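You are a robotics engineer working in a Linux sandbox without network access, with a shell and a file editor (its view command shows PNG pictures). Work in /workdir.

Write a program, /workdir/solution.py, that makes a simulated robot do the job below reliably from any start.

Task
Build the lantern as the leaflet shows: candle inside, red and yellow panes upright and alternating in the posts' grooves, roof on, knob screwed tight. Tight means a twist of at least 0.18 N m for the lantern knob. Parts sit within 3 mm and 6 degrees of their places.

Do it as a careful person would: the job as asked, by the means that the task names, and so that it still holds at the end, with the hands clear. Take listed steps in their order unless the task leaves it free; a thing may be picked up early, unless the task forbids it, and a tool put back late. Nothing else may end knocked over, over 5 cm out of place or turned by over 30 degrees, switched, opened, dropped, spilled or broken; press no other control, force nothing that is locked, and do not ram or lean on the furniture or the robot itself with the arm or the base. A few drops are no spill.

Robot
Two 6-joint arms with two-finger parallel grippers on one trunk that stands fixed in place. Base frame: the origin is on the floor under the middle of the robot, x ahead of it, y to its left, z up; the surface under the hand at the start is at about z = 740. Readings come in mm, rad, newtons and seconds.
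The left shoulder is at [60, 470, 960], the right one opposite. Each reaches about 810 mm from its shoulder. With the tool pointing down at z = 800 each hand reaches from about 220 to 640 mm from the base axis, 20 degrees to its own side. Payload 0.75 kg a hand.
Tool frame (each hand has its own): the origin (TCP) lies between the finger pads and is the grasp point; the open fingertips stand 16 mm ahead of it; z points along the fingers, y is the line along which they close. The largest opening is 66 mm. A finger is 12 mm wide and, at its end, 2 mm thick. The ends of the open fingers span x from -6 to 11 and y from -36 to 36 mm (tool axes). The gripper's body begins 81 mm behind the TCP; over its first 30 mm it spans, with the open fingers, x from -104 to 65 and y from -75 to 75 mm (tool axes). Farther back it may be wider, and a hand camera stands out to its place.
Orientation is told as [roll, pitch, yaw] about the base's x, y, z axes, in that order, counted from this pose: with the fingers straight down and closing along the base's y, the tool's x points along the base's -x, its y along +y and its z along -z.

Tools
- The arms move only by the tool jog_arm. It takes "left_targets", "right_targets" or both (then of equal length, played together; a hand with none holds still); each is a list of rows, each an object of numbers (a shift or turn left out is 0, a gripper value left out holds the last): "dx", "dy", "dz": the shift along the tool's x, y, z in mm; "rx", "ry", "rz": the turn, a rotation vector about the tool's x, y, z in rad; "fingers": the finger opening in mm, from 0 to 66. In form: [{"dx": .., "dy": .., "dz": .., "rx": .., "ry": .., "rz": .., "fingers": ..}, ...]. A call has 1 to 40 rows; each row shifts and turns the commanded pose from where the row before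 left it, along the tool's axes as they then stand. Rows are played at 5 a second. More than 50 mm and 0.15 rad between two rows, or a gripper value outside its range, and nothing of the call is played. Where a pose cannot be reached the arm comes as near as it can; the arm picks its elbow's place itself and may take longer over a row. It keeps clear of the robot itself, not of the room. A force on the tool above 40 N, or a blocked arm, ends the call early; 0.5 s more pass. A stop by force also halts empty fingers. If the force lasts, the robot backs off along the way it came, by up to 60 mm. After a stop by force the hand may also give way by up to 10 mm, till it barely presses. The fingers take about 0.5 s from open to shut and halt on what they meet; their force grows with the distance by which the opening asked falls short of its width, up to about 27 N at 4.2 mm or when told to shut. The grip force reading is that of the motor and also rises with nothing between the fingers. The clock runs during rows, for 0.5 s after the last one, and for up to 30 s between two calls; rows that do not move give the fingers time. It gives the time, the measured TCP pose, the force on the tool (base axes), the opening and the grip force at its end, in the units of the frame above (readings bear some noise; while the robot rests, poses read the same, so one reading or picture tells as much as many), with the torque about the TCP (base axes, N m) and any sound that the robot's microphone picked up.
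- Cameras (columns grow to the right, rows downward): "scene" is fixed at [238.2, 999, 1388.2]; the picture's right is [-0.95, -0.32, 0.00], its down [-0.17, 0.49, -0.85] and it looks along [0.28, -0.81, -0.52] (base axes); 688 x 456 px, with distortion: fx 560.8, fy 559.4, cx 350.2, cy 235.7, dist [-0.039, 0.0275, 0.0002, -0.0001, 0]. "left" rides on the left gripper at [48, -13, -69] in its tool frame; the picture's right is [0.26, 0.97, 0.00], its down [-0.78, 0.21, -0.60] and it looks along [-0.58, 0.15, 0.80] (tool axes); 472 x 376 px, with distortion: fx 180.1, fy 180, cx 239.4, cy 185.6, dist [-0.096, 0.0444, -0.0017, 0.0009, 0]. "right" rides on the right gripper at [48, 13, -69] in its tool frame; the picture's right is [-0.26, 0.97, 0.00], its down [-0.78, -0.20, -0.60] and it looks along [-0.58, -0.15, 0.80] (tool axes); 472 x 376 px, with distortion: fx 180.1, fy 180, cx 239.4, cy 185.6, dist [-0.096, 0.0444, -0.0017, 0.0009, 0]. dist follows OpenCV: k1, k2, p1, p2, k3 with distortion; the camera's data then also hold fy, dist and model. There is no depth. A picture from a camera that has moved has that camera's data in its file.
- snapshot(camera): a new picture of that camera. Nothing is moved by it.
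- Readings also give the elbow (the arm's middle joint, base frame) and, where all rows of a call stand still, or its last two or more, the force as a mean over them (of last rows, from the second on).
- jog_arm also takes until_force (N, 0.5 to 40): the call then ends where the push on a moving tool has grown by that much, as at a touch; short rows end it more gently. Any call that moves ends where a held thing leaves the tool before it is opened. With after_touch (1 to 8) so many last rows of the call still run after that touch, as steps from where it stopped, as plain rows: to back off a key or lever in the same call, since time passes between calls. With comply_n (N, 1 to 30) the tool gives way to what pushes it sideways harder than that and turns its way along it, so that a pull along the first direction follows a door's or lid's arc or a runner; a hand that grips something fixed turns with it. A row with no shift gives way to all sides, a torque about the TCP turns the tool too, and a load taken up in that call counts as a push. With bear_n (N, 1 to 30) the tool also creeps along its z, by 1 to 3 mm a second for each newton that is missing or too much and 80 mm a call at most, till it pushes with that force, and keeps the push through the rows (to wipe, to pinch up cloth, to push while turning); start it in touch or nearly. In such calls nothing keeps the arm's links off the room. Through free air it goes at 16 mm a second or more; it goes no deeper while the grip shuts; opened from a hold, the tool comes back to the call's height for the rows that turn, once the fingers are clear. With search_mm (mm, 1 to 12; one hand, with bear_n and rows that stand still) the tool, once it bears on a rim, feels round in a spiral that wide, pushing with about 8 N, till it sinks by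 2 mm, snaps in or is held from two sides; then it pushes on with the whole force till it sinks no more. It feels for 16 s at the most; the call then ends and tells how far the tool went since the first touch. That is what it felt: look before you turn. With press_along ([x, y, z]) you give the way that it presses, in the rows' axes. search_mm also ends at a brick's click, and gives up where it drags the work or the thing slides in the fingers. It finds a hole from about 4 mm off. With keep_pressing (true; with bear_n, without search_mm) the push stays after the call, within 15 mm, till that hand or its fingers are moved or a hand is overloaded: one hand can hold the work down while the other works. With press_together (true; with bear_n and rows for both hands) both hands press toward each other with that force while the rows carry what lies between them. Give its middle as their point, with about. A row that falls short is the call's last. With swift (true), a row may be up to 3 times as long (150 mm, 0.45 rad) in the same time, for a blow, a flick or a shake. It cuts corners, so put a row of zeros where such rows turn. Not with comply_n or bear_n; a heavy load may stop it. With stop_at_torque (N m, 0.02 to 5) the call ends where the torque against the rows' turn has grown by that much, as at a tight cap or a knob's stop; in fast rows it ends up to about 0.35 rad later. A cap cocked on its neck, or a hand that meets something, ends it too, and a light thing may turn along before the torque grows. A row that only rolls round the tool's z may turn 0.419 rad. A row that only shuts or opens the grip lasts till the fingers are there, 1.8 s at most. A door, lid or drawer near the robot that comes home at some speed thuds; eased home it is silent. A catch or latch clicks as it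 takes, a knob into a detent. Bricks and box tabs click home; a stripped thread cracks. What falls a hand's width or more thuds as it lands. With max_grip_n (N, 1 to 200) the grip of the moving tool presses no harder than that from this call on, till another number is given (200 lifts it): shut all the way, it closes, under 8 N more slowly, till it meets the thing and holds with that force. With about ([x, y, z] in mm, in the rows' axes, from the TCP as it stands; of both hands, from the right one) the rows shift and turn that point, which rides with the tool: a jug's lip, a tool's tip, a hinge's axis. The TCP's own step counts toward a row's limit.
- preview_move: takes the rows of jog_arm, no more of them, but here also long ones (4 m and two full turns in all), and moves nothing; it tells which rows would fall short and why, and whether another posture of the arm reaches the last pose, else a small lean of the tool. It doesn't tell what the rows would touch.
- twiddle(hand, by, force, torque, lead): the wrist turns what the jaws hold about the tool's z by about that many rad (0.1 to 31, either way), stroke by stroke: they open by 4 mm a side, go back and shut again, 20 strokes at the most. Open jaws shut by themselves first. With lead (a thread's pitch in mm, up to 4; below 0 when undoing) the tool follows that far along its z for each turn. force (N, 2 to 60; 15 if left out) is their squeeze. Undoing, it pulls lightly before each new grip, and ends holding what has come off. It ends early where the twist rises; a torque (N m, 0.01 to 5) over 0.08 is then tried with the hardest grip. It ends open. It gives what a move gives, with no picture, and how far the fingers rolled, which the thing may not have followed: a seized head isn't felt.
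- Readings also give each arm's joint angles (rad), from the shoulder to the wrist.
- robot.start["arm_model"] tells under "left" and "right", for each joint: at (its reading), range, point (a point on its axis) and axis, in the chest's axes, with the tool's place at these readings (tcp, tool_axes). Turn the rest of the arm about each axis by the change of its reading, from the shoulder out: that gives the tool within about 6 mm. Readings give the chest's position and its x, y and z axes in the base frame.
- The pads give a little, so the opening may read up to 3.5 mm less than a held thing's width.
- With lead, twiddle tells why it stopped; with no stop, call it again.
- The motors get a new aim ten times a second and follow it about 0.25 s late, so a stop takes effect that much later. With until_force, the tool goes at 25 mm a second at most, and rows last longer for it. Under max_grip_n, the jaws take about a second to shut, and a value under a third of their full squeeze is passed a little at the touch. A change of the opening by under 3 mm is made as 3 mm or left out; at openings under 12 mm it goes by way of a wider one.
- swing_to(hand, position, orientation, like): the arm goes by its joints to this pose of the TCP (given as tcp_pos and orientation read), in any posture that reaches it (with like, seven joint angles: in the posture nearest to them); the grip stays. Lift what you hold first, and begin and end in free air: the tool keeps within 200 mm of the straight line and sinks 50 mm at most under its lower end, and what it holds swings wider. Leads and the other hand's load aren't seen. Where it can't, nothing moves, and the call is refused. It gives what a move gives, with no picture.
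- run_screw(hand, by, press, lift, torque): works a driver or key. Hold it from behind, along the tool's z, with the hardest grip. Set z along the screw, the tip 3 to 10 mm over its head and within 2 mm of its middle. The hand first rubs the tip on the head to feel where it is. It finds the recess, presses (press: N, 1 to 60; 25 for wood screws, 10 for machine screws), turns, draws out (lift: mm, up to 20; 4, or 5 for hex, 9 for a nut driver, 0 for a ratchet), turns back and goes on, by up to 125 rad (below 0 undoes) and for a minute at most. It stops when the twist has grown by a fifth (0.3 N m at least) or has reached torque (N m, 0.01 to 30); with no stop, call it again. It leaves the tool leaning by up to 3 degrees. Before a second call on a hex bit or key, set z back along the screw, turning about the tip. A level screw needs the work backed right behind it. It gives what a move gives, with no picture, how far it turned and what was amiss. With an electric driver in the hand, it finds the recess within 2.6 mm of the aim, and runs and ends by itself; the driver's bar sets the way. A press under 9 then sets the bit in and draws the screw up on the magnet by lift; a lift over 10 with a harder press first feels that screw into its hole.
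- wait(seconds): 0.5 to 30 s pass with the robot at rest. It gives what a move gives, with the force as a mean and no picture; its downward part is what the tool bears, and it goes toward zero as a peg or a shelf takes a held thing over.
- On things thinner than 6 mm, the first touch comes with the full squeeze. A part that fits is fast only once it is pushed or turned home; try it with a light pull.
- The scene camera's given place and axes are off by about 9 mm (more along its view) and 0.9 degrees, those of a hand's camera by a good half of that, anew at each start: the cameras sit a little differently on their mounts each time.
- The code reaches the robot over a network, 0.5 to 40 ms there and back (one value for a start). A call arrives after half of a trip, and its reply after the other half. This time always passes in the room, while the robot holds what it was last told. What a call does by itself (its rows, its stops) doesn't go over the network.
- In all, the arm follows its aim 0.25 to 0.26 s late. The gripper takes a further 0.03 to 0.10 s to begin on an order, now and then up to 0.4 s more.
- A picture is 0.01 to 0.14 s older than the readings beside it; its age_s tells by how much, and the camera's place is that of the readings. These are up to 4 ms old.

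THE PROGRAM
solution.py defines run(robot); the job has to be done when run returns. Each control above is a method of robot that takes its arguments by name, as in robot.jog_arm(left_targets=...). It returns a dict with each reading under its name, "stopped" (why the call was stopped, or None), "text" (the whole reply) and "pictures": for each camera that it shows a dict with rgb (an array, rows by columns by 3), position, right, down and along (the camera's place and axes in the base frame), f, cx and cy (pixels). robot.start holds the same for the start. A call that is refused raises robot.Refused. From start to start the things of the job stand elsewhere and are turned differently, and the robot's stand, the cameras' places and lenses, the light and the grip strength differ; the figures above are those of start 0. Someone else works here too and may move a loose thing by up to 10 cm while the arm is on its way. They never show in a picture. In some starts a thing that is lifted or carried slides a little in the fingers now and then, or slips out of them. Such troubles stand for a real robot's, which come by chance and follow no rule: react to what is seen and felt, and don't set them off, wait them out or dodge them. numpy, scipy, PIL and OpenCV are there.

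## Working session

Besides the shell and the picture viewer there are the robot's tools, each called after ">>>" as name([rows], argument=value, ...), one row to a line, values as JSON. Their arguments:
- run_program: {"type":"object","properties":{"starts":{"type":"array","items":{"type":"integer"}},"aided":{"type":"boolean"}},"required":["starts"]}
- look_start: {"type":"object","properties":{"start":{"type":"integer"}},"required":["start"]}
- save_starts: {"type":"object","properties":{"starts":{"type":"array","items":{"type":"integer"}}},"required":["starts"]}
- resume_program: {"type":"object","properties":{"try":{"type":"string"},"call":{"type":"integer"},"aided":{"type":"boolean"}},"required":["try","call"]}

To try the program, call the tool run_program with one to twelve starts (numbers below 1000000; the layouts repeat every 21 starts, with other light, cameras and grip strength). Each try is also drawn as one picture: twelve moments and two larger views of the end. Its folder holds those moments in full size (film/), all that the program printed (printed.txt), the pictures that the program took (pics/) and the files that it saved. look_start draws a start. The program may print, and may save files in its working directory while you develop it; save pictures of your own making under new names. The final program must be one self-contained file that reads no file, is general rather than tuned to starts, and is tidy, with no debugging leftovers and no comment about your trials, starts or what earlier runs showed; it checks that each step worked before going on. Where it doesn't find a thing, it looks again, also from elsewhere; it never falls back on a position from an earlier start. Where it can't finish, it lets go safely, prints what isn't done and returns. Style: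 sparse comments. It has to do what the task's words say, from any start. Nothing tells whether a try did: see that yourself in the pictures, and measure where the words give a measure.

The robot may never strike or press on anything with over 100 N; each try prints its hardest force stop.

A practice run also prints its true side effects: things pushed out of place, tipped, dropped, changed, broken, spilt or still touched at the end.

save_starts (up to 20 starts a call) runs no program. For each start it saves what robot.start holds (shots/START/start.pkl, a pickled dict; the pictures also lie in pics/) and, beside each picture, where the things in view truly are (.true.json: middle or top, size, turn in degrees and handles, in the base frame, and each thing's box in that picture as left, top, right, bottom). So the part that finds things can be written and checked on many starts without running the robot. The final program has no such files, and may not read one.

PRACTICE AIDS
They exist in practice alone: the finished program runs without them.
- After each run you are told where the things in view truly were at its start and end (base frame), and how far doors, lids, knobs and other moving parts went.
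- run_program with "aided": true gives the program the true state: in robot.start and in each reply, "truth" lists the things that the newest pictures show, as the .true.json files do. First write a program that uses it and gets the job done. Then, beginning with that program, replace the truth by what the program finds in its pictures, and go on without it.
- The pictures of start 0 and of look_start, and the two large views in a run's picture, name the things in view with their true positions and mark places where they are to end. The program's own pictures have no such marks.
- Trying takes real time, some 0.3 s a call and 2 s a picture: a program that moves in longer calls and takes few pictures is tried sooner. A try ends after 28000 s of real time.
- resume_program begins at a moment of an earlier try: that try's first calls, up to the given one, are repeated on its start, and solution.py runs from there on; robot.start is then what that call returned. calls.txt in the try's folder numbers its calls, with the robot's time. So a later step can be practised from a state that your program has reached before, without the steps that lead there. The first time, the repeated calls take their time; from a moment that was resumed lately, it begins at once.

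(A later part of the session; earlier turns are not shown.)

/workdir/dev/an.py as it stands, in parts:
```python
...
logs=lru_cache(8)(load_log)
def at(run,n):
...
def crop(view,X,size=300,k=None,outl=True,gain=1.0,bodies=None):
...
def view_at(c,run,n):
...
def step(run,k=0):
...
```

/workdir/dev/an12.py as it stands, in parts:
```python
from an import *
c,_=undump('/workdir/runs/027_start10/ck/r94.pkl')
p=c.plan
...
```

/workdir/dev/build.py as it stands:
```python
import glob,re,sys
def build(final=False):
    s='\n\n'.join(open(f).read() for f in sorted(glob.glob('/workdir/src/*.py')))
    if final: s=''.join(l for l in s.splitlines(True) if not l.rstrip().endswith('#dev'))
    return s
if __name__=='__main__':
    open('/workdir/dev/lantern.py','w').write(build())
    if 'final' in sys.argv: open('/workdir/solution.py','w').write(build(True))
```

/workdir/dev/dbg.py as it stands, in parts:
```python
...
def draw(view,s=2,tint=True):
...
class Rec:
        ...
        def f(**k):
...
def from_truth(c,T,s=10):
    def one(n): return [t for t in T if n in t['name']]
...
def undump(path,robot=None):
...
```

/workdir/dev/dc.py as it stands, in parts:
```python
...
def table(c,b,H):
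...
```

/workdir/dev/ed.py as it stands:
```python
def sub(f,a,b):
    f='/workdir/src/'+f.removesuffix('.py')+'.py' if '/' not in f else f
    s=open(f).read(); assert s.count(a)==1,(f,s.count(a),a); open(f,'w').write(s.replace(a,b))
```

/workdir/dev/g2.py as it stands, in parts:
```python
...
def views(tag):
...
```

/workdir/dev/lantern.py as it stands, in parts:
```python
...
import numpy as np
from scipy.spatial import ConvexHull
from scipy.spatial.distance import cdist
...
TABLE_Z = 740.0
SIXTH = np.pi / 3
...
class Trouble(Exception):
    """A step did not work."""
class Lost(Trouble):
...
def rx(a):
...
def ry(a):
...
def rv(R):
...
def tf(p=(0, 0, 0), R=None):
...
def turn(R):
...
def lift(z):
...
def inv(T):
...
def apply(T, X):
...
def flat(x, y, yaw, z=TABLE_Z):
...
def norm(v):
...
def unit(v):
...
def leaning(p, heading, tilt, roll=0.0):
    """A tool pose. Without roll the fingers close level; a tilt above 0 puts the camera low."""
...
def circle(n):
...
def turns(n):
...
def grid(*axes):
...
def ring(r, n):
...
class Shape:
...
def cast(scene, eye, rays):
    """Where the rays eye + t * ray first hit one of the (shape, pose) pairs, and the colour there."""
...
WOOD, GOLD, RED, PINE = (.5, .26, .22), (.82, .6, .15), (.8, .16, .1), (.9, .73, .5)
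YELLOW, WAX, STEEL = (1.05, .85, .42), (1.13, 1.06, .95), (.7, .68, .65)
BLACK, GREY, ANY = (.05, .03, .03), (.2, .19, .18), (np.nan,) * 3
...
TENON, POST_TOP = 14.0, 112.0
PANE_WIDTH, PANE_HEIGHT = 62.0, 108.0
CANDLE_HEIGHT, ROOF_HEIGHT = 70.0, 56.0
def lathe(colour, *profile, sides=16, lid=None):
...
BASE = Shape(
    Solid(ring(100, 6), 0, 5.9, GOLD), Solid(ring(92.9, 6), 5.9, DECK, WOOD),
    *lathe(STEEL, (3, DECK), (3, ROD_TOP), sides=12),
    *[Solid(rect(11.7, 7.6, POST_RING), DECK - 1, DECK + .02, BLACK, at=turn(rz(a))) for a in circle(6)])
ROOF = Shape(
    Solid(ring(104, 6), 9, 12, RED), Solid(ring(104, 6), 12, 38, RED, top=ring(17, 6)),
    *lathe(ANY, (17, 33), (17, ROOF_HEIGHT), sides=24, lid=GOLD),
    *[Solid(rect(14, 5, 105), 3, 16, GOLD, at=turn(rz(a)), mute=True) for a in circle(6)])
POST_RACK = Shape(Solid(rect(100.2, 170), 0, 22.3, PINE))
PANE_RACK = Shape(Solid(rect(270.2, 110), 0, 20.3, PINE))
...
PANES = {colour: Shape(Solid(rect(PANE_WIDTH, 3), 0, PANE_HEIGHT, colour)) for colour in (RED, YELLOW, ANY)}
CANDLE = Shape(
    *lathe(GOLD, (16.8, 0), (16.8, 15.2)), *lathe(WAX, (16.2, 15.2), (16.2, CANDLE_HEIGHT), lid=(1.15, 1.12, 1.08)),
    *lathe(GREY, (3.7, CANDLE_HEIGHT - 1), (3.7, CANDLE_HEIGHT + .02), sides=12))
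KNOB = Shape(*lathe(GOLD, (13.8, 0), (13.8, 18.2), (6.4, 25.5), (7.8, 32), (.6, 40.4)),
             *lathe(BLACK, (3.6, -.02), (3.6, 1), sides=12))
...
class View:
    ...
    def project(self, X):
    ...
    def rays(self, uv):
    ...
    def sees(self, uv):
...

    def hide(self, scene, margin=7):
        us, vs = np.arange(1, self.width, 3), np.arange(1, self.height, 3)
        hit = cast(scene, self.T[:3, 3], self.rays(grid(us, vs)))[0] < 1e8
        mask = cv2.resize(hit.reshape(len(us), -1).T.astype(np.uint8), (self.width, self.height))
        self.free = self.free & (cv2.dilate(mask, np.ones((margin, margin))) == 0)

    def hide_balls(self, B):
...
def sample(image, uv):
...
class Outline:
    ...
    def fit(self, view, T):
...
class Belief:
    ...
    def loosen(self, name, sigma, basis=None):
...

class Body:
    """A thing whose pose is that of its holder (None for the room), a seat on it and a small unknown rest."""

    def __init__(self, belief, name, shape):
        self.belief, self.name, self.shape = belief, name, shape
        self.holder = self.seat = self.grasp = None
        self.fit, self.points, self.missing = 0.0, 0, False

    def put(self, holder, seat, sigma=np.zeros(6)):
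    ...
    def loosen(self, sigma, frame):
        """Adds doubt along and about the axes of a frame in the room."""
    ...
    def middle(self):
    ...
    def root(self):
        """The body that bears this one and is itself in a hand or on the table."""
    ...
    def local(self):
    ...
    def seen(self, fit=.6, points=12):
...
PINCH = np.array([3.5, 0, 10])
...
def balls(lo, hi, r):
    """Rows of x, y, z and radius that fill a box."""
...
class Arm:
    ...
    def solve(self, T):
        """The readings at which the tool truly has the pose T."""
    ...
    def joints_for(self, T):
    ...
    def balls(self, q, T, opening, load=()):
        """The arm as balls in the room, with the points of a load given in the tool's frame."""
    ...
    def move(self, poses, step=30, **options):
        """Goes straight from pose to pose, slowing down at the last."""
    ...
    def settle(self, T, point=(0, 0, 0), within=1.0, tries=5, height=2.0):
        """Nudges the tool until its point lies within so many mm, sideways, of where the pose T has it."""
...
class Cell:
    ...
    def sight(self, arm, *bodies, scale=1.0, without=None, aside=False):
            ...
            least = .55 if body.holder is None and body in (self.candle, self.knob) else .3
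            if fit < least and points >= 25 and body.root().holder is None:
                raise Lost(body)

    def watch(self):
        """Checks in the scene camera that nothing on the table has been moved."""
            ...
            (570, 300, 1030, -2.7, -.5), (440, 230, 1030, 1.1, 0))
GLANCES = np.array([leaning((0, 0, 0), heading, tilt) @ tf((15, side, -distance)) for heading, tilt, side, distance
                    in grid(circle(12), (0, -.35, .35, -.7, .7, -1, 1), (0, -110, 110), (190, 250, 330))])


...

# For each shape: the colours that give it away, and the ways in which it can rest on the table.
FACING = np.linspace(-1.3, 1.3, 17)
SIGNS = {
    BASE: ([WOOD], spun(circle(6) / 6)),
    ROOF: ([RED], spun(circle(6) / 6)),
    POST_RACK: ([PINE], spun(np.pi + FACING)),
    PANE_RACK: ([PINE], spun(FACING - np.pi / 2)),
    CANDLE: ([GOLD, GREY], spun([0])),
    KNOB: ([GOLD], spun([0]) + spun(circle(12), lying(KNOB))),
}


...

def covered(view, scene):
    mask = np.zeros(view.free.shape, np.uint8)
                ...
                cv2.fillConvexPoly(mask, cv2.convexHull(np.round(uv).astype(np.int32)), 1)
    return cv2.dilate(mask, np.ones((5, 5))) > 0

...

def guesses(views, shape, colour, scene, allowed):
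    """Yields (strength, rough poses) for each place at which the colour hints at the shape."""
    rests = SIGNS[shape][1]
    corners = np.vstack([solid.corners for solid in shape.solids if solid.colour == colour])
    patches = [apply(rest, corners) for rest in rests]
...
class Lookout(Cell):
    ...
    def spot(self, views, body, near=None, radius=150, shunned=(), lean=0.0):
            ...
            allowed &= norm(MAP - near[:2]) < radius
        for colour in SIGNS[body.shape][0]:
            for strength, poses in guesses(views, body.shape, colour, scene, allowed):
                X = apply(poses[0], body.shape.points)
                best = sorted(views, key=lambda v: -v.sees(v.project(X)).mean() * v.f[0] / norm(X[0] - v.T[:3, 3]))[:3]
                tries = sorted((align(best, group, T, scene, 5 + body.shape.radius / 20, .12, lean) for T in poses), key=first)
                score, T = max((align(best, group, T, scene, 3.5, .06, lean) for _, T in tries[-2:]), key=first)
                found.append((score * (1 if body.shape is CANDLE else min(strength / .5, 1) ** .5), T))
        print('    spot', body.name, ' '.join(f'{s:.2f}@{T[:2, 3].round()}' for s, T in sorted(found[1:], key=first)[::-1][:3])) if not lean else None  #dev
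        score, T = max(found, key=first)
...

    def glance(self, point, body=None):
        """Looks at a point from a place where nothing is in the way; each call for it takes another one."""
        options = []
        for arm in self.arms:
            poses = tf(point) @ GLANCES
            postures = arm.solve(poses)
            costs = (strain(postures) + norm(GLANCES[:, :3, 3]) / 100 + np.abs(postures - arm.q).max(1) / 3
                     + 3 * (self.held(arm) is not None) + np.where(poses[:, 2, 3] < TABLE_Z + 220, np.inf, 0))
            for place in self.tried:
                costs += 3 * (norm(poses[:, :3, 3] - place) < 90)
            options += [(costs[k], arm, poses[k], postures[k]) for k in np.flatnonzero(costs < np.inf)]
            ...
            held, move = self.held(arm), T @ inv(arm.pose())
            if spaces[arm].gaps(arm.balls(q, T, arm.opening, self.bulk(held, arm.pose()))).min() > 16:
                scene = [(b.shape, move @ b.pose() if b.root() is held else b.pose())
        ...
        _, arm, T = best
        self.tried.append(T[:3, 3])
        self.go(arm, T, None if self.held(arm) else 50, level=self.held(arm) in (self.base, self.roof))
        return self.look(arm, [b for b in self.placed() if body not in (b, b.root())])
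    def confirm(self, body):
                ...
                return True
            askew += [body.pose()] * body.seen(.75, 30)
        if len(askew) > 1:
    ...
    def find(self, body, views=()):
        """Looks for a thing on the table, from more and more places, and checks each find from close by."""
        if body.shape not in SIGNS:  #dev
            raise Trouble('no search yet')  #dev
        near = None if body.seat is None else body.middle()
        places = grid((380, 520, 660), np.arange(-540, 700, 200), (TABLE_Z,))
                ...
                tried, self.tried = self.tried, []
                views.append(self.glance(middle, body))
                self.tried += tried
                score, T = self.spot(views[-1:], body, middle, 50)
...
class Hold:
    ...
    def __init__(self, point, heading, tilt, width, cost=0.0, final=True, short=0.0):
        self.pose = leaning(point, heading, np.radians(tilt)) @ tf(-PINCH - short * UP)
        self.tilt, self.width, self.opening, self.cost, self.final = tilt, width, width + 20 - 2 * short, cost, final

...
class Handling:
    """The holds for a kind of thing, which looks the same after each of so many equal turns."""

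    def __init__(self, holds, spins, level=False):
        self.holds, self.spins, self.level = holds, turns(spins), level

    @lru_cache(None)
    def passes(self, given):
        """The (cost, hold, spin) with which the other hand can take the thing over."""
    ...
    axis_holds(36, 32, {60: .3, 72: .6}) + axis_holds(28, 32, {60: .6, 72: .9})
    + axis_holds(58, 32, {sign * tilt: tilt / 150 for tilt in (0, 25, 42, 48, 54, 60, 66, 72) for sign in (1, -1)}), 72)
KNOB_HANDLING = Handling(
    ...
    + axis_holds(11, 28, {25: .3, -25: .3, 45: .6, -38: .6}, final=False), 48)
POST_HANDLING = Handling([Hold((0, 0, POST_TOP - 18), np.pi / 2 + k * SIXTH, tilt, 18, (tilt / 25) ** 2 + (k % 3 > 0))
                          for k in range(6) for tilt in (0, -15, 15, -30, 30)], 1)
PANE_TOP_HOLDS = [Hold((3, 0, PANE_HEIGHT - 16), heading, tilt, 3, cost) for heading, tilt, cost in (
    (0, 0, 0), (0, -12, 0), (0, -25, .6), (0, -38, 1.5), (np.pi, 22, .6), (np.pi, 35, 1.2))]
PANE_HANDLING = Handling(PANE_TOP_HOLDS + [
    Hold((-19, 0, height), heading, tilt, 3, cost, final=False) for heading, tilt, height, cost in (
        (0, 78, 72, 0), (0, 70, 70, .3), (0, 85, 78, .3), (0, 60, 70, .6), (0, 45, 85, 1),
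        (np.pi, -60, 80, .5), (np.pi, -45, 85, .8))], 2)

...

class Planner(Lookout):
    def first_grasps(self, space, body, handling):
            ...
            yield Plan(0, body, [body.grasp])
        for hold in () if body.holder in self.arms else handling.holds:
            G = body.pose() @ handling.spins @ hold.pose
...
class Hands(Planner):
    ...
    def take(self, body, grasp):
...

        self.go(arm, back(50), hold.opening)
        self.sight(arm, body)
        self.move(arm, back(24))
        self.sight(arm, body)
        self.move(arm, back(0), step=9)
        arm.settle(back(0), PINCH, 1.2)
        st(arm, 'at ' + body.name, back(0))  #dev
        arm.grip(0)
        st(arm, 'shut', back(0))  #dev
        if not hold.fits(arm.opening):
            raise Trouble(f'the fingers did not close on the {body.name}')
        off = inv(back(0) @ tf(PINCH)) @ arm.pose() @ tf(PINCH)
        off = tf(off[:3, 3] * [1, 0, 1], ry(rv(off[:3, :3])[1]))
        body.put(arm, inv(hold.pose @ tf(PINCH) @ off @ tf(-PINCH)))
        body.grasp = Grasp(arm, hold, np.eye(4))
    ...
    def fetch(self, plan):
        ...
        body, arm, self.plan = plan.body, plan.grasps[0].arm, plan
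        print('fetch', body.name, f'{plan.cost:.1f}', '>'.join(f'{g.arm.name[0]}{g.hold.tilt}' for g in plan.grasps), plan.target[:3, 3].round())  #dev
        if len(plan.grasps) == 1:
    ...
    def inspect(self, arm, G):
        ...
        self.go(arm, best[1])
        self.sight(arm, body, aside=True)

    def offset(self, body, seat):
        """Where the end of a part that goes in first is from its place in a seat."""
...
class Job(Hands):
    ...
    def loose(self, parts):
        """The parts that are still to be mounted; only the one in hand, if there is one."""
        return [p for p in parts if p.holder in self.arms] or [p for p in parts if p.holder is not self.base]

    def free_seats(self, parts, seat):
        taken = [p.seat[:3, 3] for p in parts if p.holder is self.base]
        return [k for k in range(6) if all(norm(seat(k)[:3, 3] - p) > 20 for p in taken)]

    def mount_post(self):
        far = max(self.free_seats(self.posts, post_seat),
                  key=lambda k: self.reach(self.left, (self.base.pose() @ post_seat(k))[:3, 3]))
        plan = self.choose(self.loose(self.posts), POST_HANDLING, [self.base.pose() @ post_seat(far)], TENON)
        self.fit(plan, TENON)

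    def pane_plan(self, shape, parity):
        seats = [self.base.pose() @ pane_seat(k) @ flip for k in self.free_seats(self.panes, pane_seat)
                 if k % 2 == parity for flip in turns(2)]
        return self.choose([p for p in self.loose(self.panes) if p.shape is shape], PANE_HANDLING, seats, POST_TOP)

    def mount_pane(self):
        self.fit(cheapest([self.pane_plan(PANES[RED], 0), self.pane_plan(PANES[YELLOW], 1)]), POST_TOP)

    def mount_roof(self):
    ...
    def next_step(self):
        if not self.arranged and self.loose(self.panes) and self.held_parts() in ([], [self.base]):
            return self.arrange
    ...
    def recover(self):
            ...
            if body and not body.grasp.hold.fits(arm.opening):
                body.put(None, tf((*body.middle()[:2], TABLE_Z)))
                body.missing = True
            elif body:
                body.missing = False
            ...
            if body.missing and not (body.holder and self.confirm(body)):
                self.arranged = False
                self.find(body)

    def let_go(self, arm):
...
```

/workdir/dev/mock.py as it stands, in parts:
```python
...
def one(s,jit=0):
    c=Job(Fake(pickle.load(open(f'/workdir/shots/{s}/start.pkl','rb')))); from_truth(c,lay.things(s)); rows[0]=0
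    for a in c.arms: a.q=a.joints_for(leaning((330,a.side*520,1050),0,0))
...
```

View /workdir/tmp/m.png

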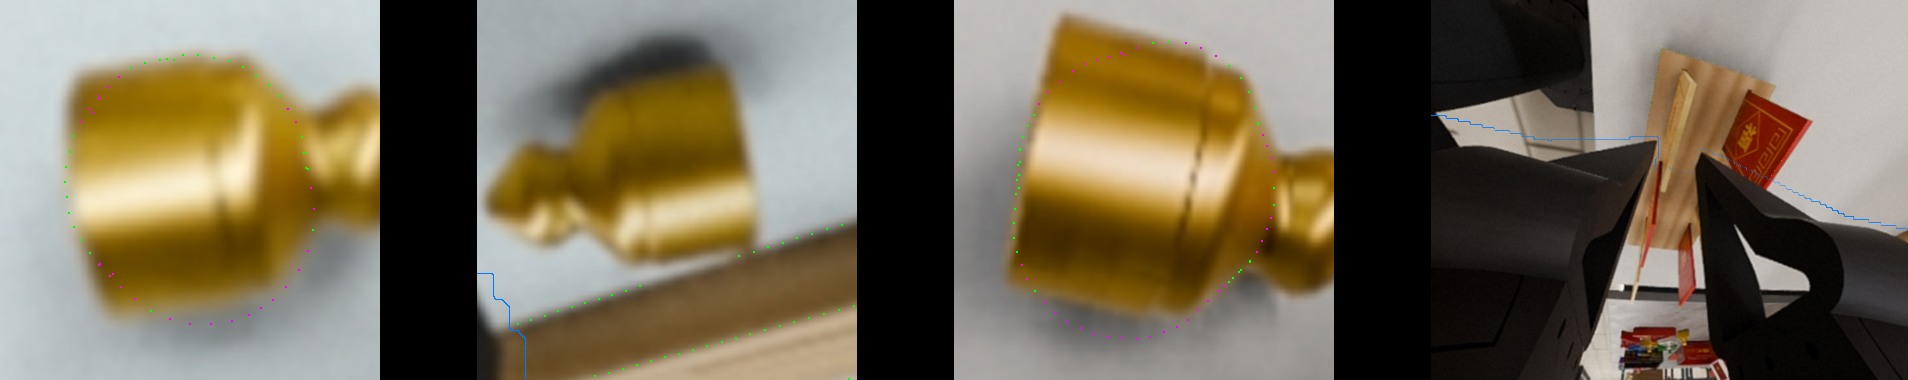

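```bash
cd /workdir; python3 - <<'E'
import sys; sys.path.insert(0,'dev')
from ed import sub
sub('f_find',"askew += [body.pose()] * body.seen(.75, 30)","askew += [body.pose()] if body.seen(.75, 30) else []")
sub('c_vision','''    def hide(self, scene, margin=7):
        us, vs = np.arange(1, self.width, 3), np.arange(1, self.height, 3)
        hit = cast(scene, self.T[:3, 3], self.rays(grid(us, vs)))[0] < 1e8
        mask = cv2.resize(hit.reshape(len(us), -1).T.astype(np.uint8), (self.width, self.height))
        self.free = self.free & (cv2.dilate(mask, np.ones((margin, margin))) == 0)
''','''    def render(self, scene):
        """The depth and the colour that a scene would have in this picture."""
        us, vs = np.arange(1, self.width + 2, 3), np.arange(1, self.height + 2, 3)
        layers = np.column_stack(cast(scene, self.T[:3, 3], self.rays(grid(us, vs)))).astype(np.float32)
        image = layers.reshape(len(us), len(vs), 4).swapaxes(0, 1).repeat(3, 0).repeat(3, 1)[:self.height, :self.width]
        return image[..., 0], image[..., 1:]

    def hide(self, scene):
        self.free = self.free & (cv2.erode(self.render(scene)[0], np.ones((7, 7))) > 1e8)
''')
sub('c_vision','''class Body:
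''','''class Body:
''')
sub('c_vision',"        self.holder = self.seat = self.grasp = None\n        self.fit, self.points, self.missing = 0.0, 0, False","        self.holder = self.seat = self.grasp = self.home = None\n        self.fit, self.points, self.missing, self.tumbled = 0.0, 0, False, False")
# signs
sub('f_find','''# For each shape: the colours that give it away, and the ways in which it can rest on the table.
FACING = np.linspace(-1.3, 1.3, 17)
SIGNS = {
    BASE: ([WOOD], spun(circle(6) / 6)),
    ROOF: ([RED], spun(circle(6) / 6)),
    POST_RACK: ([PINE], spun(np.pi + FACING)),
    PANE_RACK: ([PINE], spun(FACING - np.pi / 2)),
    CANDLE: ([GOLD, GREY], spun([0])),
    KNOB: ([GOLD], spun([0]) + spun(circle(12), lying(KNOB))),
}
''','''# For each shape: a colour that gives it away, and the ways in which it then rests on the table.
FACING = np.linspace(-1.3, 1.3, 17)
SIGNS = {
    BASE: [(WOOD, spun(circle(6) / 6))],
    ROOF: [(RED, spun(circle(6) / 6))],
    POST_RACK: [(PINE, spun(np.pi + FACING))],
    PANE_RACK: [(PINE, spun(FACING - np.pi / 2))],
    CANDLE: [(GOLD, spun([0])), (GREY, spun([0]))],
    KNOB: [(GOLD, spun([0]) + spun(circle(16), lying(KNOB)))],
}
TUMBLED_CANDLE = [(GOLD, spun([0]) + spun(circle(20), lying(CANDLE)) + [tf((0, 0, CANDLE_HEIGHT), rx(np.pi))])]
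''')
sub('f_find','''def guesses(views, shape, colour, scene, allowed):
    """Yields (strength, rough poses) for each place at which the colour hints at the shape."""
    rests = SIGNS[shape][1]
''','''def gold_share(views, shape, T, scene):
    """How much of the gold round a small thing's own gold it would account for."""
    own, total = 0, 1e-6
    for view in views:
        centre = apply(T, (0, 0, 12))
        around = covered(view, [(SURROUNDINGS, tf(centre))]) & view.free & ~covered(view, scene)
        gold = likeness(view.img, GOLD) * around
        own, total = own + gold[covered(view, [(shape, T)], 3)].sum(), total + gold.sum()
    return own / total


def guesses(views, shape, colour, rests, scene, allowed):
    """Yields (strength, rough poses) for each place at which the colour hints at the shape."""
''')
sub('f_find',"def covered(view, scene):","def covered(view, scene, margin=5):")
sub('f_find',"return cv2.dilate(mask, np.ones((5, 5))) > 0","return cv2.dilate(mask, np.ones((margin, margin))) > 0")
sub('f_find',"TUMBLED_CANDLE = [","SURROUNDINGS = Shape(*lathe(ANY, (34, -12), (34, 12)))\nTUMBLED_CANDLE = [")
sub('f_find','''        for colour in SIGNS[body.shape][0]:
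            for strength, poses in guesses(views, body.shape, colour, scene, allowed):
''','''        for colour, rests in TUMBLED_CANDLE if body is self.candle and body.tumbled else SIGNS[body.shape]:
            for strength, poses in guesses(views, body.shape, colour, rests, scene, allowed):
''')
sub('f_find','''                score, T = max((align(best, group, T, scene, 3.5, .06, lean) for _, T in tries[-2:]), key=first)
                found.append((score * (1 if body.shape is CANDLE else min(strength / .5, 1) ** .5), T))
''','''                for _, T in tries[-3 if body.shape is KNOB else -2:]:
                    score, T = align(best, group, T, scene, 3.5, .06, lean)
                    score *= gold_share(best, KNOB, T, scene) if body.shape is KNOB and score > .3 else 1
                    found.append((score * (1 if body.shape is CANDLE else min(strength / .5, 1) ** .5), T))
''')
sub('f_find',"def gold_share(views, shape, T, scene):\n    \"\"\"How much of the gold round a small thing's own gold it would account for.\"\"\"","def gold_share(views, T, scene):\n    \"\"\"How much of the gold around it a knob at T would account for.\"\"\"")
sub('f_find',"gold[covered(view, [(shape, T)], 3)]","gold[covered(view, [(KNOB, T)], 3)]")
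sub('f_find',"gold_share(best, KNOB, T, scene)","gold_share(best, T, scene)")
sub('f_find','''        centre = apply(T, (0, 0, 12))
        around = covered(view, [(SURROUNDINGS, tf(centre))]) & view.free''','''        around = covered(view, [(SURROUNDINGS, tf(apply(T, (0, 0, 14))))]) & view.free''')
sub('f_find','''        if body.shape not in SIGNS:  #dev
            raise Trouble('no search yet')  #dev
''','')
sub('f_find','''    def glance(self, point, body=None):
        """Looks at a point from a place where nothing is in the way; each call for it takes another one."""
''','''    def glance(self, point, body=None, close=False):
        """Looks at a point from a place where nothing is in the way; each call for it takes another one."""
''')
sub('f_find','''            poses = tf(point) @ GLANCES
            postures = arm.solve(poses)
            costs = (strain(postures) + norm(GLANCES[:, :3, 3]) / 100 + np.abs(postures - arm.q).max(1) / 3
                     + 3 * (self.held(arm) is not None) + np.where(poses[:, 2, 3] < TABLE_Z + 220, np.inf, 0))
''','''            poses = tf(point) @ GLANCES
            postures = arm.solve(poses)
            costs = (strain(postures) + norm(GLANCES[:, :3, 3]) / (25 if close else 100) + np.abs(postures - arm.q).max(1) / 3
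                     + 3 * (self.held(arm) is not None) + np.where(poses[:, 2, 3] > TABLE_Z + (50 if close else 220), 0, np.inf))
''')
sub('f_find',"costs += 3 * (norm(poses[:, :3, 3] - place) < 90)","costs += 3 * (norm(apply_all(poses, eye_in_hand) - place) < 90)")
sub('f_find',"norm(apply_all(poses, eye_in_hand) - place)","norm((poses @ arm.camera.mount)[:, :3, 3] - place)")
sub('f_find',"self.tried.append(T[:3, 3])","self.tried.append((T @ arm.camera.mount)[:3, 3])")
sub('f_find','''GLANCES = np.array([leaning((0, 0, 0), heading, tilt) @ tf((15, side, -distance)) for heading, tilt, side, distance
                    in grid(circle(12), (0, -.35, .35, -.7, .7, -1, 1), (0, -110, 110), (190, 250, 330))])
''','''GLANCES = np.array([leaning((0, 0, 0), heading, tilt) @ tf((15, side * distance, -distance)) for heading, tilt, side, distance
                    in grid(circle(12), (0, -.35, .35, -.7, .7, -1, 1), (0, -.45, .45), (70, 120, 190, 250, 330))])
''')
sub('f_find',"        self.go(arm, T, None if self.held(arm) else 50, level","        self.go(arm, T, None if self.held(arm) else 60, level")
sub('f_find',"spaces[arm].gaps(arm.balls(q, T, arm.opening, self.bulk","spaces[arm].gaps(arm.balls(q, T, arm.opening if held else 60, self.bulk")
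sub('h_skills',"""        self.go(arm, back(50), hold.opening)
        self.sight(arm, body)
        self.move(arm, back(24))
        self.sight(arm, body)
        self.move(arm, back(0), step=9)
        arm.settle(back(0), PINCH, 1.2)
""","""        self.go(arm, back(50), hold.opening)
        self.sight(arm, body.root())
        self.move(arm, back(24))
        self.sight(arm, body.root())
        if hold.width > 55:
            # There is little room between the fingers, and little height to grip.
            self.move(arm, back(9), step=6)
            self.sight(arm, body)
            arm.settle(back(7), PINCH, .7)
            self.move(arm, back(-2.5), step=4, learn=0)
        else:
            self.move(arm, back(0), step=9)
            arm.settle(back(0), PINCH, 1.2)
""")
sub('h_skills',"""            raise Trouble(f'the fingers did not close on the {body.name}')
        off =""","""            raise Trouble(f'the fingers did not close on the {body.name}') if body.holder in self.arms else Lost(body)
        if body.holder not in self.arms:
            body.home = body.holder, body.seat
        off =""")
sub('g_plans',"self.tilt, self.width, self.opening, self.cost, self.final = tilt, width, width + 20 - 2 * short, cost, final",
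 "self.tilt, self.width, self.cost, self.final = tilt, width, cost, final\n        self.opening = min(width + 20 - 2 * short, 66)")
sub('g_plans','''    """The holds for a kind of thing, which looks the same after each of so many equal turns."""

    def __init__(self, holds, spins, level=False):
        self.holds, self.spins, self.level = holds, turns(spins), level
''','''    """The holds for a kind of thing, which looks the same after each of so many equal turns.

    The rescues are further holds with which to pick it up after a fall."""

    def __init__(self, holds, spins, level=False, rescues=()):
        self.holds, self.spins, self.level, self.rescues = holds, turns(spins), level, list(rescues)
''')
sub('g_plans',"for hold in () if body.holder in self.arms else handling.holds:","holds = handling.holds + (handling.rescues if body.holder is None and body.tumbled else [])\n        for hold in () if body.holder in self.arms else holds:")
sub('g_plans',"for sign in (1, -1)}), 72)","""for sign in (1, -1)}), 72,
    rescues=[hold for height in (10, 28, 58) for hold in axis_holds(
        height, 32, dict.fromkeys((90, -90, 115, -115, 135, -135, 180)[:4 if height > 10 else 7], 1), final=False)])""")
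sub('g_plans','''POST_HANDLING = Handling([Hold((0, 0, POST_TOP - 18), np.pi / 2 + k * SIXTH, tilt, 18, (tilt / 25) ** 2 + (k % 3 > 0))
                          for k in range(6) for tilt in (0, -15, 15, -30, 30)], 1)
''','''POST_HANDLING = Handling(
    [Hold((0, 0, POST_TOP - 18), np.pi / 2 + k * SIXTH, tilt, 18, (tilt / 25) ** 2 + (k % 3 > 0))
     for k in range(6) for tilt in (0, -15, 15, -30, 30)]
    + axis_holds(20, 18, {90: 2, -90: 2, 125: 2, -125: 2}, np.pi / 2 + circle(6), final=False), 1,
    rescues=[Hold((0, 0, height), k * SIXTH / 2, tilt, 18 if k % 2 else 20, abs(height - 50) / 40 + abs(abs(tilt) - 90) / 50, False)
             for k in range(12) for height in (14, 50, 72, 98) for tilt in (90, -90, 65, -65, 115, -115, 135, -135, 45, -45)])
''')
sub('g_plans',"(np.pi, -60, 80, .5), (np.pi, -45, 85, .8))], 2)","""(np.pi, -60, 80, .5), (np.pi, -45, 85, .8))], 2,
    rescues=[Hold((0, -4.5 - (90 - abs(tilt)) % 45 / 12, height), np.sign(tilt) * np.pi / 2, tilt, PANE_WIDTH,
                  abs(height - 45) / 40 + abs(abs(tilt) - 90) / 20, False)
             for height in (12, 30, 54, 96) for tilt in (90, -90, 70, -70, 110, -110)]
    + [Hold((x, 0, height), 0, tilt, 3, 1, False) for x, height, tilt in (
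        (0, 16, 180), (0, 16, 150), (0, 16, -150), (-19, 25, 90), (19, 25, -90), (-19, 25, 125), (19, 25, -125))])""")
sub('g_plans',"(0, -4.5 - (90 - abs(tilt)) % 45 / 12, height)","(0, -5 - abs(abs(tilt) - 90) / 14, height)")
open('src/f_finds.py','w').write('''# ---------------------------------------------------------------- finding what has fallen

VOXEL = 5.0
PROBES = grid((-1, 0, 1), (-1, 0, 1), np.linspace(-1, 1, 7))
# The characters on the panes, row by row from the top.
PRINTS = {
    RED: '00000000 00000000 00000000 00000000 00000000 00000000 00000000 00000001',
    YELLOW: '00000000 00000000 00000000 00000000 00000000 00000000 00000000 00000001'}


def hints(view, colour, scene, X):
    """For points in the room: 1 if the picture shows the colour there, -1 if it does not, 0 if it cannot tell."""
    depth, due = view.render(scene)
    like = likeness(view.img, colour)
    if colour == WOOD:
        like = np.maximum(like * (view.img.max(-1) < .8), np.clip((.5 - view.img.max(-1)) / .12, 0, 1))
    like = cv2.morphologyEx(like.astype(np.float32), cv2.MORPH_CLOSE, np.ones((5, 5)))
    akin = cv2.dilate(np.nan_to_num(likeness(due, colour), nan=1).astype(np.float32), np.ones((5, 5))) > 0
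    uv = view.project(X)
    value, front = sample(np.dstack([np.where(akin, np.minimum(2 * like - 1, 0), 2 * like - 1), cv2.erode(depth, np.ones((5, 5)))]), uv).T
    return value * view.sees(uv) * (apply(inv(view.T), X)[:, 2] < front + 8)


def carve(views, shape, scene, centre, size):
    """The (score, pose) at which a slender shape, leaning any way, best fills the space that shows its colour."""
    axes = [np.arange(a - size, a + size, VOXEL) for a in centre[:2]] + [TABLE_Z + np.arange(-VOXEL, 170, VOXEL) + 2]
    X = grid(*axes)
    votes = np.array([hints(view, shape.solids[0].colour, scene, X) for view in views])
    value = np.where((X[:, 2] > TABLE_Z) & (X[:, 0] > 200), votes.sum(0) / (np.abs(votes).sum(0) + 1), -1)
    volume, half = value.reshape([len(a) for a in axes]), shape.corners.max(0) - shape.middle
    inner, outer = PROBES * np.maximum(half - 4, 0), PROBES[np.abs(PROBES).max(1) == 1] * (half + 12)
    rng, seeds = np.random.default_rng(0), X[value > .3]
    if not len(seeds):
        return 0.0, None

    def filled(points):
        cells = (np.einsum('nij,kj->ink', R.as_matrix(), points) + (P - X[0]).T[..., None]) / VOXEL
        return map_coordinates(volume, cells, order=1, cval=-1).mean(1)

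    P, R = rng.choice(seeds, 30000), Rotation.random(30000, rng)
    for spread in 14 * .72 ** np.arange(10):
        score = filled(inner) - np.maximum(filled(outer) + .4, 0) - (P[:, 2] - TABLE_Z) / 1000
        best = np.argsort(-score)[:100].repeat(30)
        found = score[best[0]], tf(P[best[0]], R[best[0]].as_matrix()) @ tf(-shape.middle)
        noise = rng.normal(0, spread, (len(best), 6)) * rng.random((len(best), 1))
        P, R = P[best] + noise[:, :3], Rotation.from_rotvec(noise[:, 3:] / 40) * R[best]
    return found


def end_over_end(shape):
    return tf(shape.middle) @ turn(ry(np.pi)) @ tf(-shape.middle)


def uprightness(views, pane):
    """Above 0 if the print on a pane stands the right way up."""
    colour, T, total = pane.shape.solids[0].colour, pane.pose(), 0.0
    due = np.array([list(row) for row in PRINTS[colour].split()], float)
    for view in views:
        ray = apply(inv(T), view.T[:3, 3]) - pane.shape.middle
        side = -np.sign(ray[1])
        X = grid(np.linspace(14, -14, 32), (-1.5 * side,), side * np.linspace(-14, 14, 32))[:, ::-1] + pane.shape.middle
        uv = view.project(apply(T, X))
        if view.sees(uv).all():
            green = sample(view.img, uv)[:, 1].reshape(32, 32) * (1 if colour == RED else -1)
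            ink = cv2.resize(green, due.shape, interpolation=cv2.INTER_AREA)
            match = [np.corrcoef(ink.ravel(), d.ravel())[0, 1] for d in (due, due[::-1, ::-1])]
            total += (match[0] - match[1]) * (ray[1] / (ray @ ray)) ** 2
            print('    print', np.round(match, 2), round(abs(ray[1]) / (ray @ ray) * view.f[0], 2))  #dev
    return total


def gold_faces(views, post):
    """How gold each of a post's six faces looks, less a half; 0 for those that are not seen."""
    T, total, weights = post.pose(), np.zeros(6), np.zeros(6)
    for view in views:
        eye = view.T[:3, 3]
        for k, face in enumerate(T @ turns(6)):
            X = apply(face, grid((9,), (0,), np.arange(14, 100, 6)))
            uv = view.project(X)
            weight = np.maximum(unit(eye - X) @ face[:3, 0] - .3, 0) * view.sees(uv) * np.minimum(view.f[0] / norm(eye - X), 1)
            total[k] += weight @ (likeness(sample(view.img, uv), GOLD) - .5)
            weights[k] += weight.sum()
    return total / (weights + 2)


class Rescue(Lookout):
    def pin_fallen(self, views, body, T):
        """Fits a fallen part's edges, each way round in which it may lie, and keeps the best."""
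        belief, x, P, tries = self.belief, self.belief.x, self.belief.P, []
        rolls = turns(12)[:6] if body in self.posts else turns(1)
        ends = [np.eye(4), end_over_end(body.shape)] if body in self.posts else [np.eye(4)]
        for pose in [T @ end @ roll for end in ends for roll in rolls]:
            belief.x, belief.P, fits = x.copy(), P.copy(), []
            body.put(None, pose)
            body.loosen([3, 3, 5, .05, .05, .1], pose @ tf(body.shape.middle))
            for view in views:
                self.take_in(view, [body])
                fits.append((body.fit, body.points + 1e-6))
            tries.append((np.average(np.array(fits)[:, 0], weights=np.array(fits)[:, 1]), belief.x, belief.P, pose))
        print('    pinned', body.name, np.round([t[0] for t in tries], 2))  #dev
        fit, belief.x, belief.P, body.seat = max(tries, key=first)
        body.seat = lift(max(TABLE_Z - apply(body.pose(), body.shape.corners)[:, 2].min(), 0)) @ body.seat
        return fit > .5

    def find_fallen(self, body):
        drop, views, self.tried = np.r_[body.middle()[:2], TABLE_Z], [], []
        for place in drop + np.pad([(0, 0), (0, 0), *ring(170, 6)], ((0, 0), (0, 1))):
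            views += [self.glance(place, body) for _ in range(2 if views else 3)] + [self.look_around([])]
            score, T = carve(views, body.shape, self.scene_without(body), place, 240)
            print('    carve', body.name, round(score, 2), T is not None and apply(T, body.shape.middle).round())  #dev
            if score < .2:
                continue
            body.put(None, T)
            close = [self.glance(body.middle(), body, close=True) for _ in range(3)]
            views += close
            score, T = carve(views, body.shape, self.scene_without(body), body.middle(), 110)
            print('    carve', body.name, round(score, 2), T is not None and apply(T, body.shape.middle).round())  #dev
            if score > .2 and self.pin_fallen(close, body, T):
                if body in self.panes and uprightness(close, body) < 0:
                    body.put(None, body.pose() @ end_over_end(body.shape), SEATED * 3)
                body.missing = False
                return
        raise Trouble(f'the {body.name} cannot be found')
''')
sub('a_geom',"from scipy.spatial import ConvexHull","from scipy.ndimage import map_coordinates\nfrom scipy.spatial import ConvexHull")
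sub('g_plans',"class Planner(Lookout):","class Planner(Rescue):")
sub('f_cell',"""            if fit < least and points >= 25 and body.root().holder is None:
                raise Lost(body)
""","""            if fit < least and points >= 25 and body.root().holder is None:
                raise Lost(body)
        return views
""")
sub('h_skills',"""        self.sight(arm, body, aside=True)

    def offset""",'''        return self.sight(arm, body, aside=True)

    def find_front(self, arm):
        """Shows a post that has tumbled to the cameras from all sides, to tell which of its faces is the gold one."""
        post, gold = self.held(arm), np.zeros(6)
        headings = [leaning((400, arm.side * 200, 1050), heading, 0) for heading in arm.side * np.array([0, -2, 1.6, -1])]
        for G in headings:
            gold += gold_faces(self.inspect(arm, G), post)
            print('    gold', gold.round(2))  #dev
            if np.diff(np.sort(gold))[-1] > .35 and gold.max() > .15:
                break
        post.put(arm, post.local() @ turns(6)[gold.argmax()])
        self.doubt(post)
        post.grasp.hold = min(POST_HANDLING.holds, key=lambda hold: norm(rv((post.local() @ hold.pose)[:3, :3])))
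        post.tumbled = False

    def offset''')
sub('i_job','''        return [p for p in parts if p.holder in self.arms] or [p for p in parts if p.holder is not self.base]
''','''        return [p for p in parts if p.holder in self.arms] or [p for p in parts if p.holder is not self.base]

    def next_of(self, parts, plan_for):
        """A plan for one of some parts; fallen ones go first where they can be got at."""
        loose = self.loose(parts)
        fallen = [part for part in loose if part.holder is None]
        return fallen and plan_for(fallen) or plan_for([part for part in loose if part not in fallen])
''')
sub('i_job','''        far = max(self.free_seats(self.posts, post_seat),
                  key=lambda k: self.reach(self.left, (self.base.pose() @ post_seat(k))[:3, 3]))
        plan = self.choose(self.loose(self.posts), POST_HANDLING, [self.base.pose() @ post_seat(far)], TENON)
        self.fit(plan, TENON)

    def pane_plan(self, shape, parity):
        seats = [self.base.pose() @ pane_seat(k) @ flip for k in self.free_seats(self.panes, pane_seat)
                 if k % 2 == parity for flip in turns(2)]
        return self.choose([p for p in self.loose(self.panes) if p.shape is shape], PANE_HANDLING, seats, POST_TOP)

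    def mount_pane(self):
        self.fit(cheapest([self.pane_plan(PANES[RED], 0), self.pane_plan(PANES[YELLOW], 1)]), POST_TOP)
''','''        seats = sorted((self.base.pose() @ post_seat(k) for k in self.free_seats(self.posts, post_seat)),
                       key=lambda T: -self.reach(self.left, T[:3, 3]))
        plan = self.next_of(self.posts, lambda posts: self.choose(posts, POST_HANDLING, seats, TENON, 5 * np.arange(len(seats))))
        if plan and plan.body.tumbled:
            return self.find_front(self.fetch(plan))
        self.fit(plan, TENON)

    def pane_plan(self, panes, shape, parity):
        seats = [self.base.pose() @ pane_seat(k) @ flip for k in self.free_seats(self.panes, pane_seat)
                 if k % 2 == parity for flip in turns(2)]
        return self.choose([pane for pane in panes if pane.shape is shape], PANE_HANDLING, seats, POST_TOP)

    def mount_pane(self):
        self.fit(self.next_of(self.panes, lambda panes: cheapest(
            [self.pane_plan(panes, PANES[RED], 0), self.pane_plan(panes, PANES[YELLOW], 1)])), POST_TOP)
''')
sub('i_job','''                body.put(None, tf((*body.middle()[:2], TABLE_Z)))
                body.missing = True
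''','''                holder, seat = body.home
                fell_back = holder is not None and norm((holder.pose() @ seat - body.pose())[:3, 3]) < 30
                body.put(*(body.home if fell_back else (None, tf((*body.middle()[:2], TABLE_Z)))))
                body.missing = True
''')
sub('i_job','''                self.arranged = False
                self.find(body)
''','''                self.arranged, body.tumbled = False, True
                (self.find if body.shape in SIGNS else self.find_fallen)(body)
''')
sub('i_job',"        if not self.arranged and self.loose(self.panes) and self.held_parts() in ([], [self.base]):","        if not self.arranged and self.loose(self.panes) and self.held_parts() in ([], [self.base]):")
E
python3 dev/build.py; ls src; cd dev; cat > an13.py <<'E'
from an import *
c,_=undump('/workdir/runs/028_start16/ck/r440.pkl',None)
for b in c.bodies: b.tumbled=False
for n in (443,445):
  d,L=logs('028_start16')
  if L[n][0]!='snapshot': n+=1
  v=view_at(c,'028_start16',n); s,T=c.spot([v],c.knob); print(n,s,T[2,2].round(1))
E
python3 an13.py
```

```text
a_geom.py
b_shapes.py
c_vision.py
d_arm.py
e_space.py
f_cell.py
f_find.py
f_finds.py
g_plans.py
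h_skills.py
i_job.py
    spot knob 0.77@[ 416. -109.] 0.63@[ 409. -117.] 0.58@[ 415. -109.]
443 0.7682724984995816 0.0
    spot knob 0.64@[ 410. -117.] 0.59@[ 415. -109.] 0.47@[ 408. -133.]
445 0.6444356296421696 1.0
```

```bash
cd /workdir/dev; cat > an13.py <<'E'
from an import *
gs=LN.gold_share
def g(v,T,s): r=gs(v,T,s); print('   share',round(r,2),'up',T[2,2].round(),T[:2,3].round(),round(np.degrees(np.arctan2(T[1,2],T[0,2])))); return r
LN.gold_share=g
c,_=undump('/workdir/runs/028_start16/ck/r440.pkl',None)
for b in c.bodies: b.tumbled=False
v=view_at(c,'028_start16',445); s,T=c.spot([v],c.knob)
c.knob.put(None,T); ims=[crop(v,apply(T,KNOB.corners),300,k=6)]
mont(ims+[cv2.resize(draw(v),(377,300))],'/workdir/tmp/m.png',2)
E
python3 an13.py
```

```text
   share 0.9 up 0.0 [ 394. -116.] -8
   share 0.96 up 0.0 [ 408. -133.] 87
   share 0.87 up 1.0 [ 410. -117.] 0
   share 0.94 up 0.0 [ 411. -108.] -102
   share 0.86 up 0.0 [ 403. -109.] -52
   share 1.0 up 0.0 [ 415. -109.] -129
   share 0.87 up 0.0 [ 420. -117.] -180
   share 0.88 up 0.0 [ 418. -123.] 151
   share 1.0 up 0.0 [ 418. -113.] -141
   share 0.65 up 0.0 [ 931. -379.] -166
   share 0.61 up 0.0 [ 932. -387.] 176
   share 0.94 up 0.0 [ 395. -122.] 18
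   share 0.84 up 0.0 [ 402. -125.] 48
   share 0.89 up 0.0 [ 398. -113.] -24
   share 0.44 up 0.0 [ 933. -348.] -161
   share 0.89 up 0.0 [ 403. -129.] 64
   share 0.96 up 0.0 [ 408. -133.] 88
   share 0.92 up 0.0 [ 414. -130.] 114
    spot knob 0.64@[ 410. -117.] 0.59@[ 415. -109.] 0.47@[ 408. -133.]
```

View /workdir/tmp/m.png

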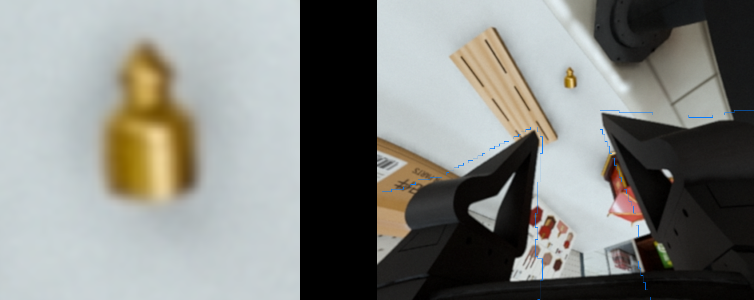

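```bash
cd /workdir; python3 - <<'E'
import sys; sys.path.insert(0,'dev')
from ed import sub
sub('f_find',"score *= gold_share(best, T, scene) if","score *= gold_share(best, T, scene) ** 3 if")
sub('f_find',"                views.append(self.glance(middle, body))\n","                views.append(self.glance(middle, body, close=body.tumbled and body.shape.radius < 80))\n")
E
python3 dev/build.py; cd dev; cat > an13.py <<'E'
from an import *
def old(c):
    for b in c.bodies: b.tumbled=True; b.home=None
    return c
run='027_start10'; d,L=logs(run)
c=old(undump(f'/workdir/runs/{run}/ck/r94.pkl',None)[0]); c.candle.put(None,tf((390,-100,740)))
V=[view_at(c,run,n) for n in range(96,104) if L[n][0]=='snapshot']
t=time.time(); s,T=c.spot(V,c.candle); print(len(V),s,T[2,2].round(1),apply(T,CANDLE.middle).round(),time.time()-t)
run='028_start13'; d,L=logs(run); c=step(run)
V=[view_at(c,run,n) for n in range(1,31) if L[n][0]=='snapshot']
for body,vs in ((c.posts[0],V[:4]),(c.panes[1],V[6:10]),(c.panes[0],V[6:10])):
    t=time.time(); m=body.middle(); s,T=carve(vs,body.shape,c.scene_without(body),m,240); print(body.name,round(s,2),(apply(T,body.shape.middle)-m).round(),T[2,2].round(2),round(time.time()-t,1))
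    print(c.pin_fallen(vs,body,T),(body.middle()-m).round(1),body.pose()[2,2].round(2),round(time.time()-t,1), gold_faces(vs,body) if body in c.posts else uprightness(vs,body))
E
python3 an13.py; cat > m6.py <<'E'
from mock import *
rng=np.random.default_rng(int(sys.argv[1]))
for s in map(int,sys.argv[2:]):
  c=Job(Fake(pickle.load(open(f'/workdir/shots/{s}/start.pkl','rb')))); from_truth(c,lay.things(s))
  for a in c.arms: a.q=a.joints_for(leaning((330,a.side*520,1050),0,0))
  with contextlib.redirect_stdout(io.StringIO()):
    while c.undone()[0]=='candle': c.next_step()()
  for body in [c.posts[0]]*3+[c.panes[0]]*3:
    while 1:
        xy=c.base.pose()[:2,3]+rng.normal(0,130,2)
        if c.floor_gaps(xy[None],[])[0]>65 and xy[0]>c.span[0,0]+20: break
    T=flat(*xy,rng.random()*6.28)@(lift(9)@turn(ry(np.pi/2))@lift(-50) if body in c.posts else lift(1.5)@turn(rx(np.pi/2))@lift(-54))
    h=body.holder,body.seat; body.put(None,T); body.tumbled=True; t=time.time()
    p=c.choose([body],POST_HANDLING,[c.base.pose()@post_seat(k) for k in range(6)],TENON) if body in c.posts else c.pane_plan([body],body.shape,0)
    print(s,body.name,xy.round(),p and (round(p.cost,1),'>'.join(f'{g.arm.name[0]}{g.hold.tilt}' for g in p.grasps)),round(time.time()-t),flush=True); body.put(*h)
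E
timeout 400 python3 m6.py 0 13 15
```

```text
    spot candle 0.65@[ 815. -294.] 0.64@[ 817. -298.] 0.61@[ 821. -303.]
3 0.6507215572679753 0.0 [ 819. -329.  757.] 2.0657098293304443
post 0 0.46 [-136. -110.  -64.] -0.0 1.0
    pinned post 0 [0.1  0.08 0.1  0.04 0.1  0.04 0.17 0.07 0.13 0.13 0.1  0.05]
False [-136.2 -109.6  -61.8] 0.0 2.2 [ 0.    0.    0.   -0.3  -0.28  0.  ]
pane 1 0.03 [ 11.  53. -55.] -0.0 0.8
    pinned pane 1 [0.]
    print [0.42 0.02] 0.32
    print [0.03 0.18] 0.43
    print [-0.02  0.15] 0.39
False [ 11.1  52.7 -54.8] -0.0 0.9 -4.5533230877011145e-07
pane 0 0.0 [ 55.  32. -10.] -0.88 0.8
    pinned pane 0 [0.5]
    print [-0.    0.13] 0.14
False [ 53.7  29.6 -10.1] -0.87 0.9 -7.537950385616812e-08
13 post 0 [628.  -8.] None 0
13 post 0 [663.  81.] None 0
13 post 0 [ 516. -110.] (np.float64(5.3), 'r90>l0') 1
13 pane 0 [574.  55.] None 0
13 pane 0 [638.  50.] None 0
13 pane 0 [583. 102.] None 0
15 post 0 [631. 214.] None 0
15 post 0 [794. 216.] None 0
15 post 0 [601. 139.] None 28
15 pane 0 [767. 167.] None 0
15 pane 0 [821. 394.] None 0
15 pane 0 [647. 317.] (np.float64(9.8), 'l90>r78>l-12') 12
```

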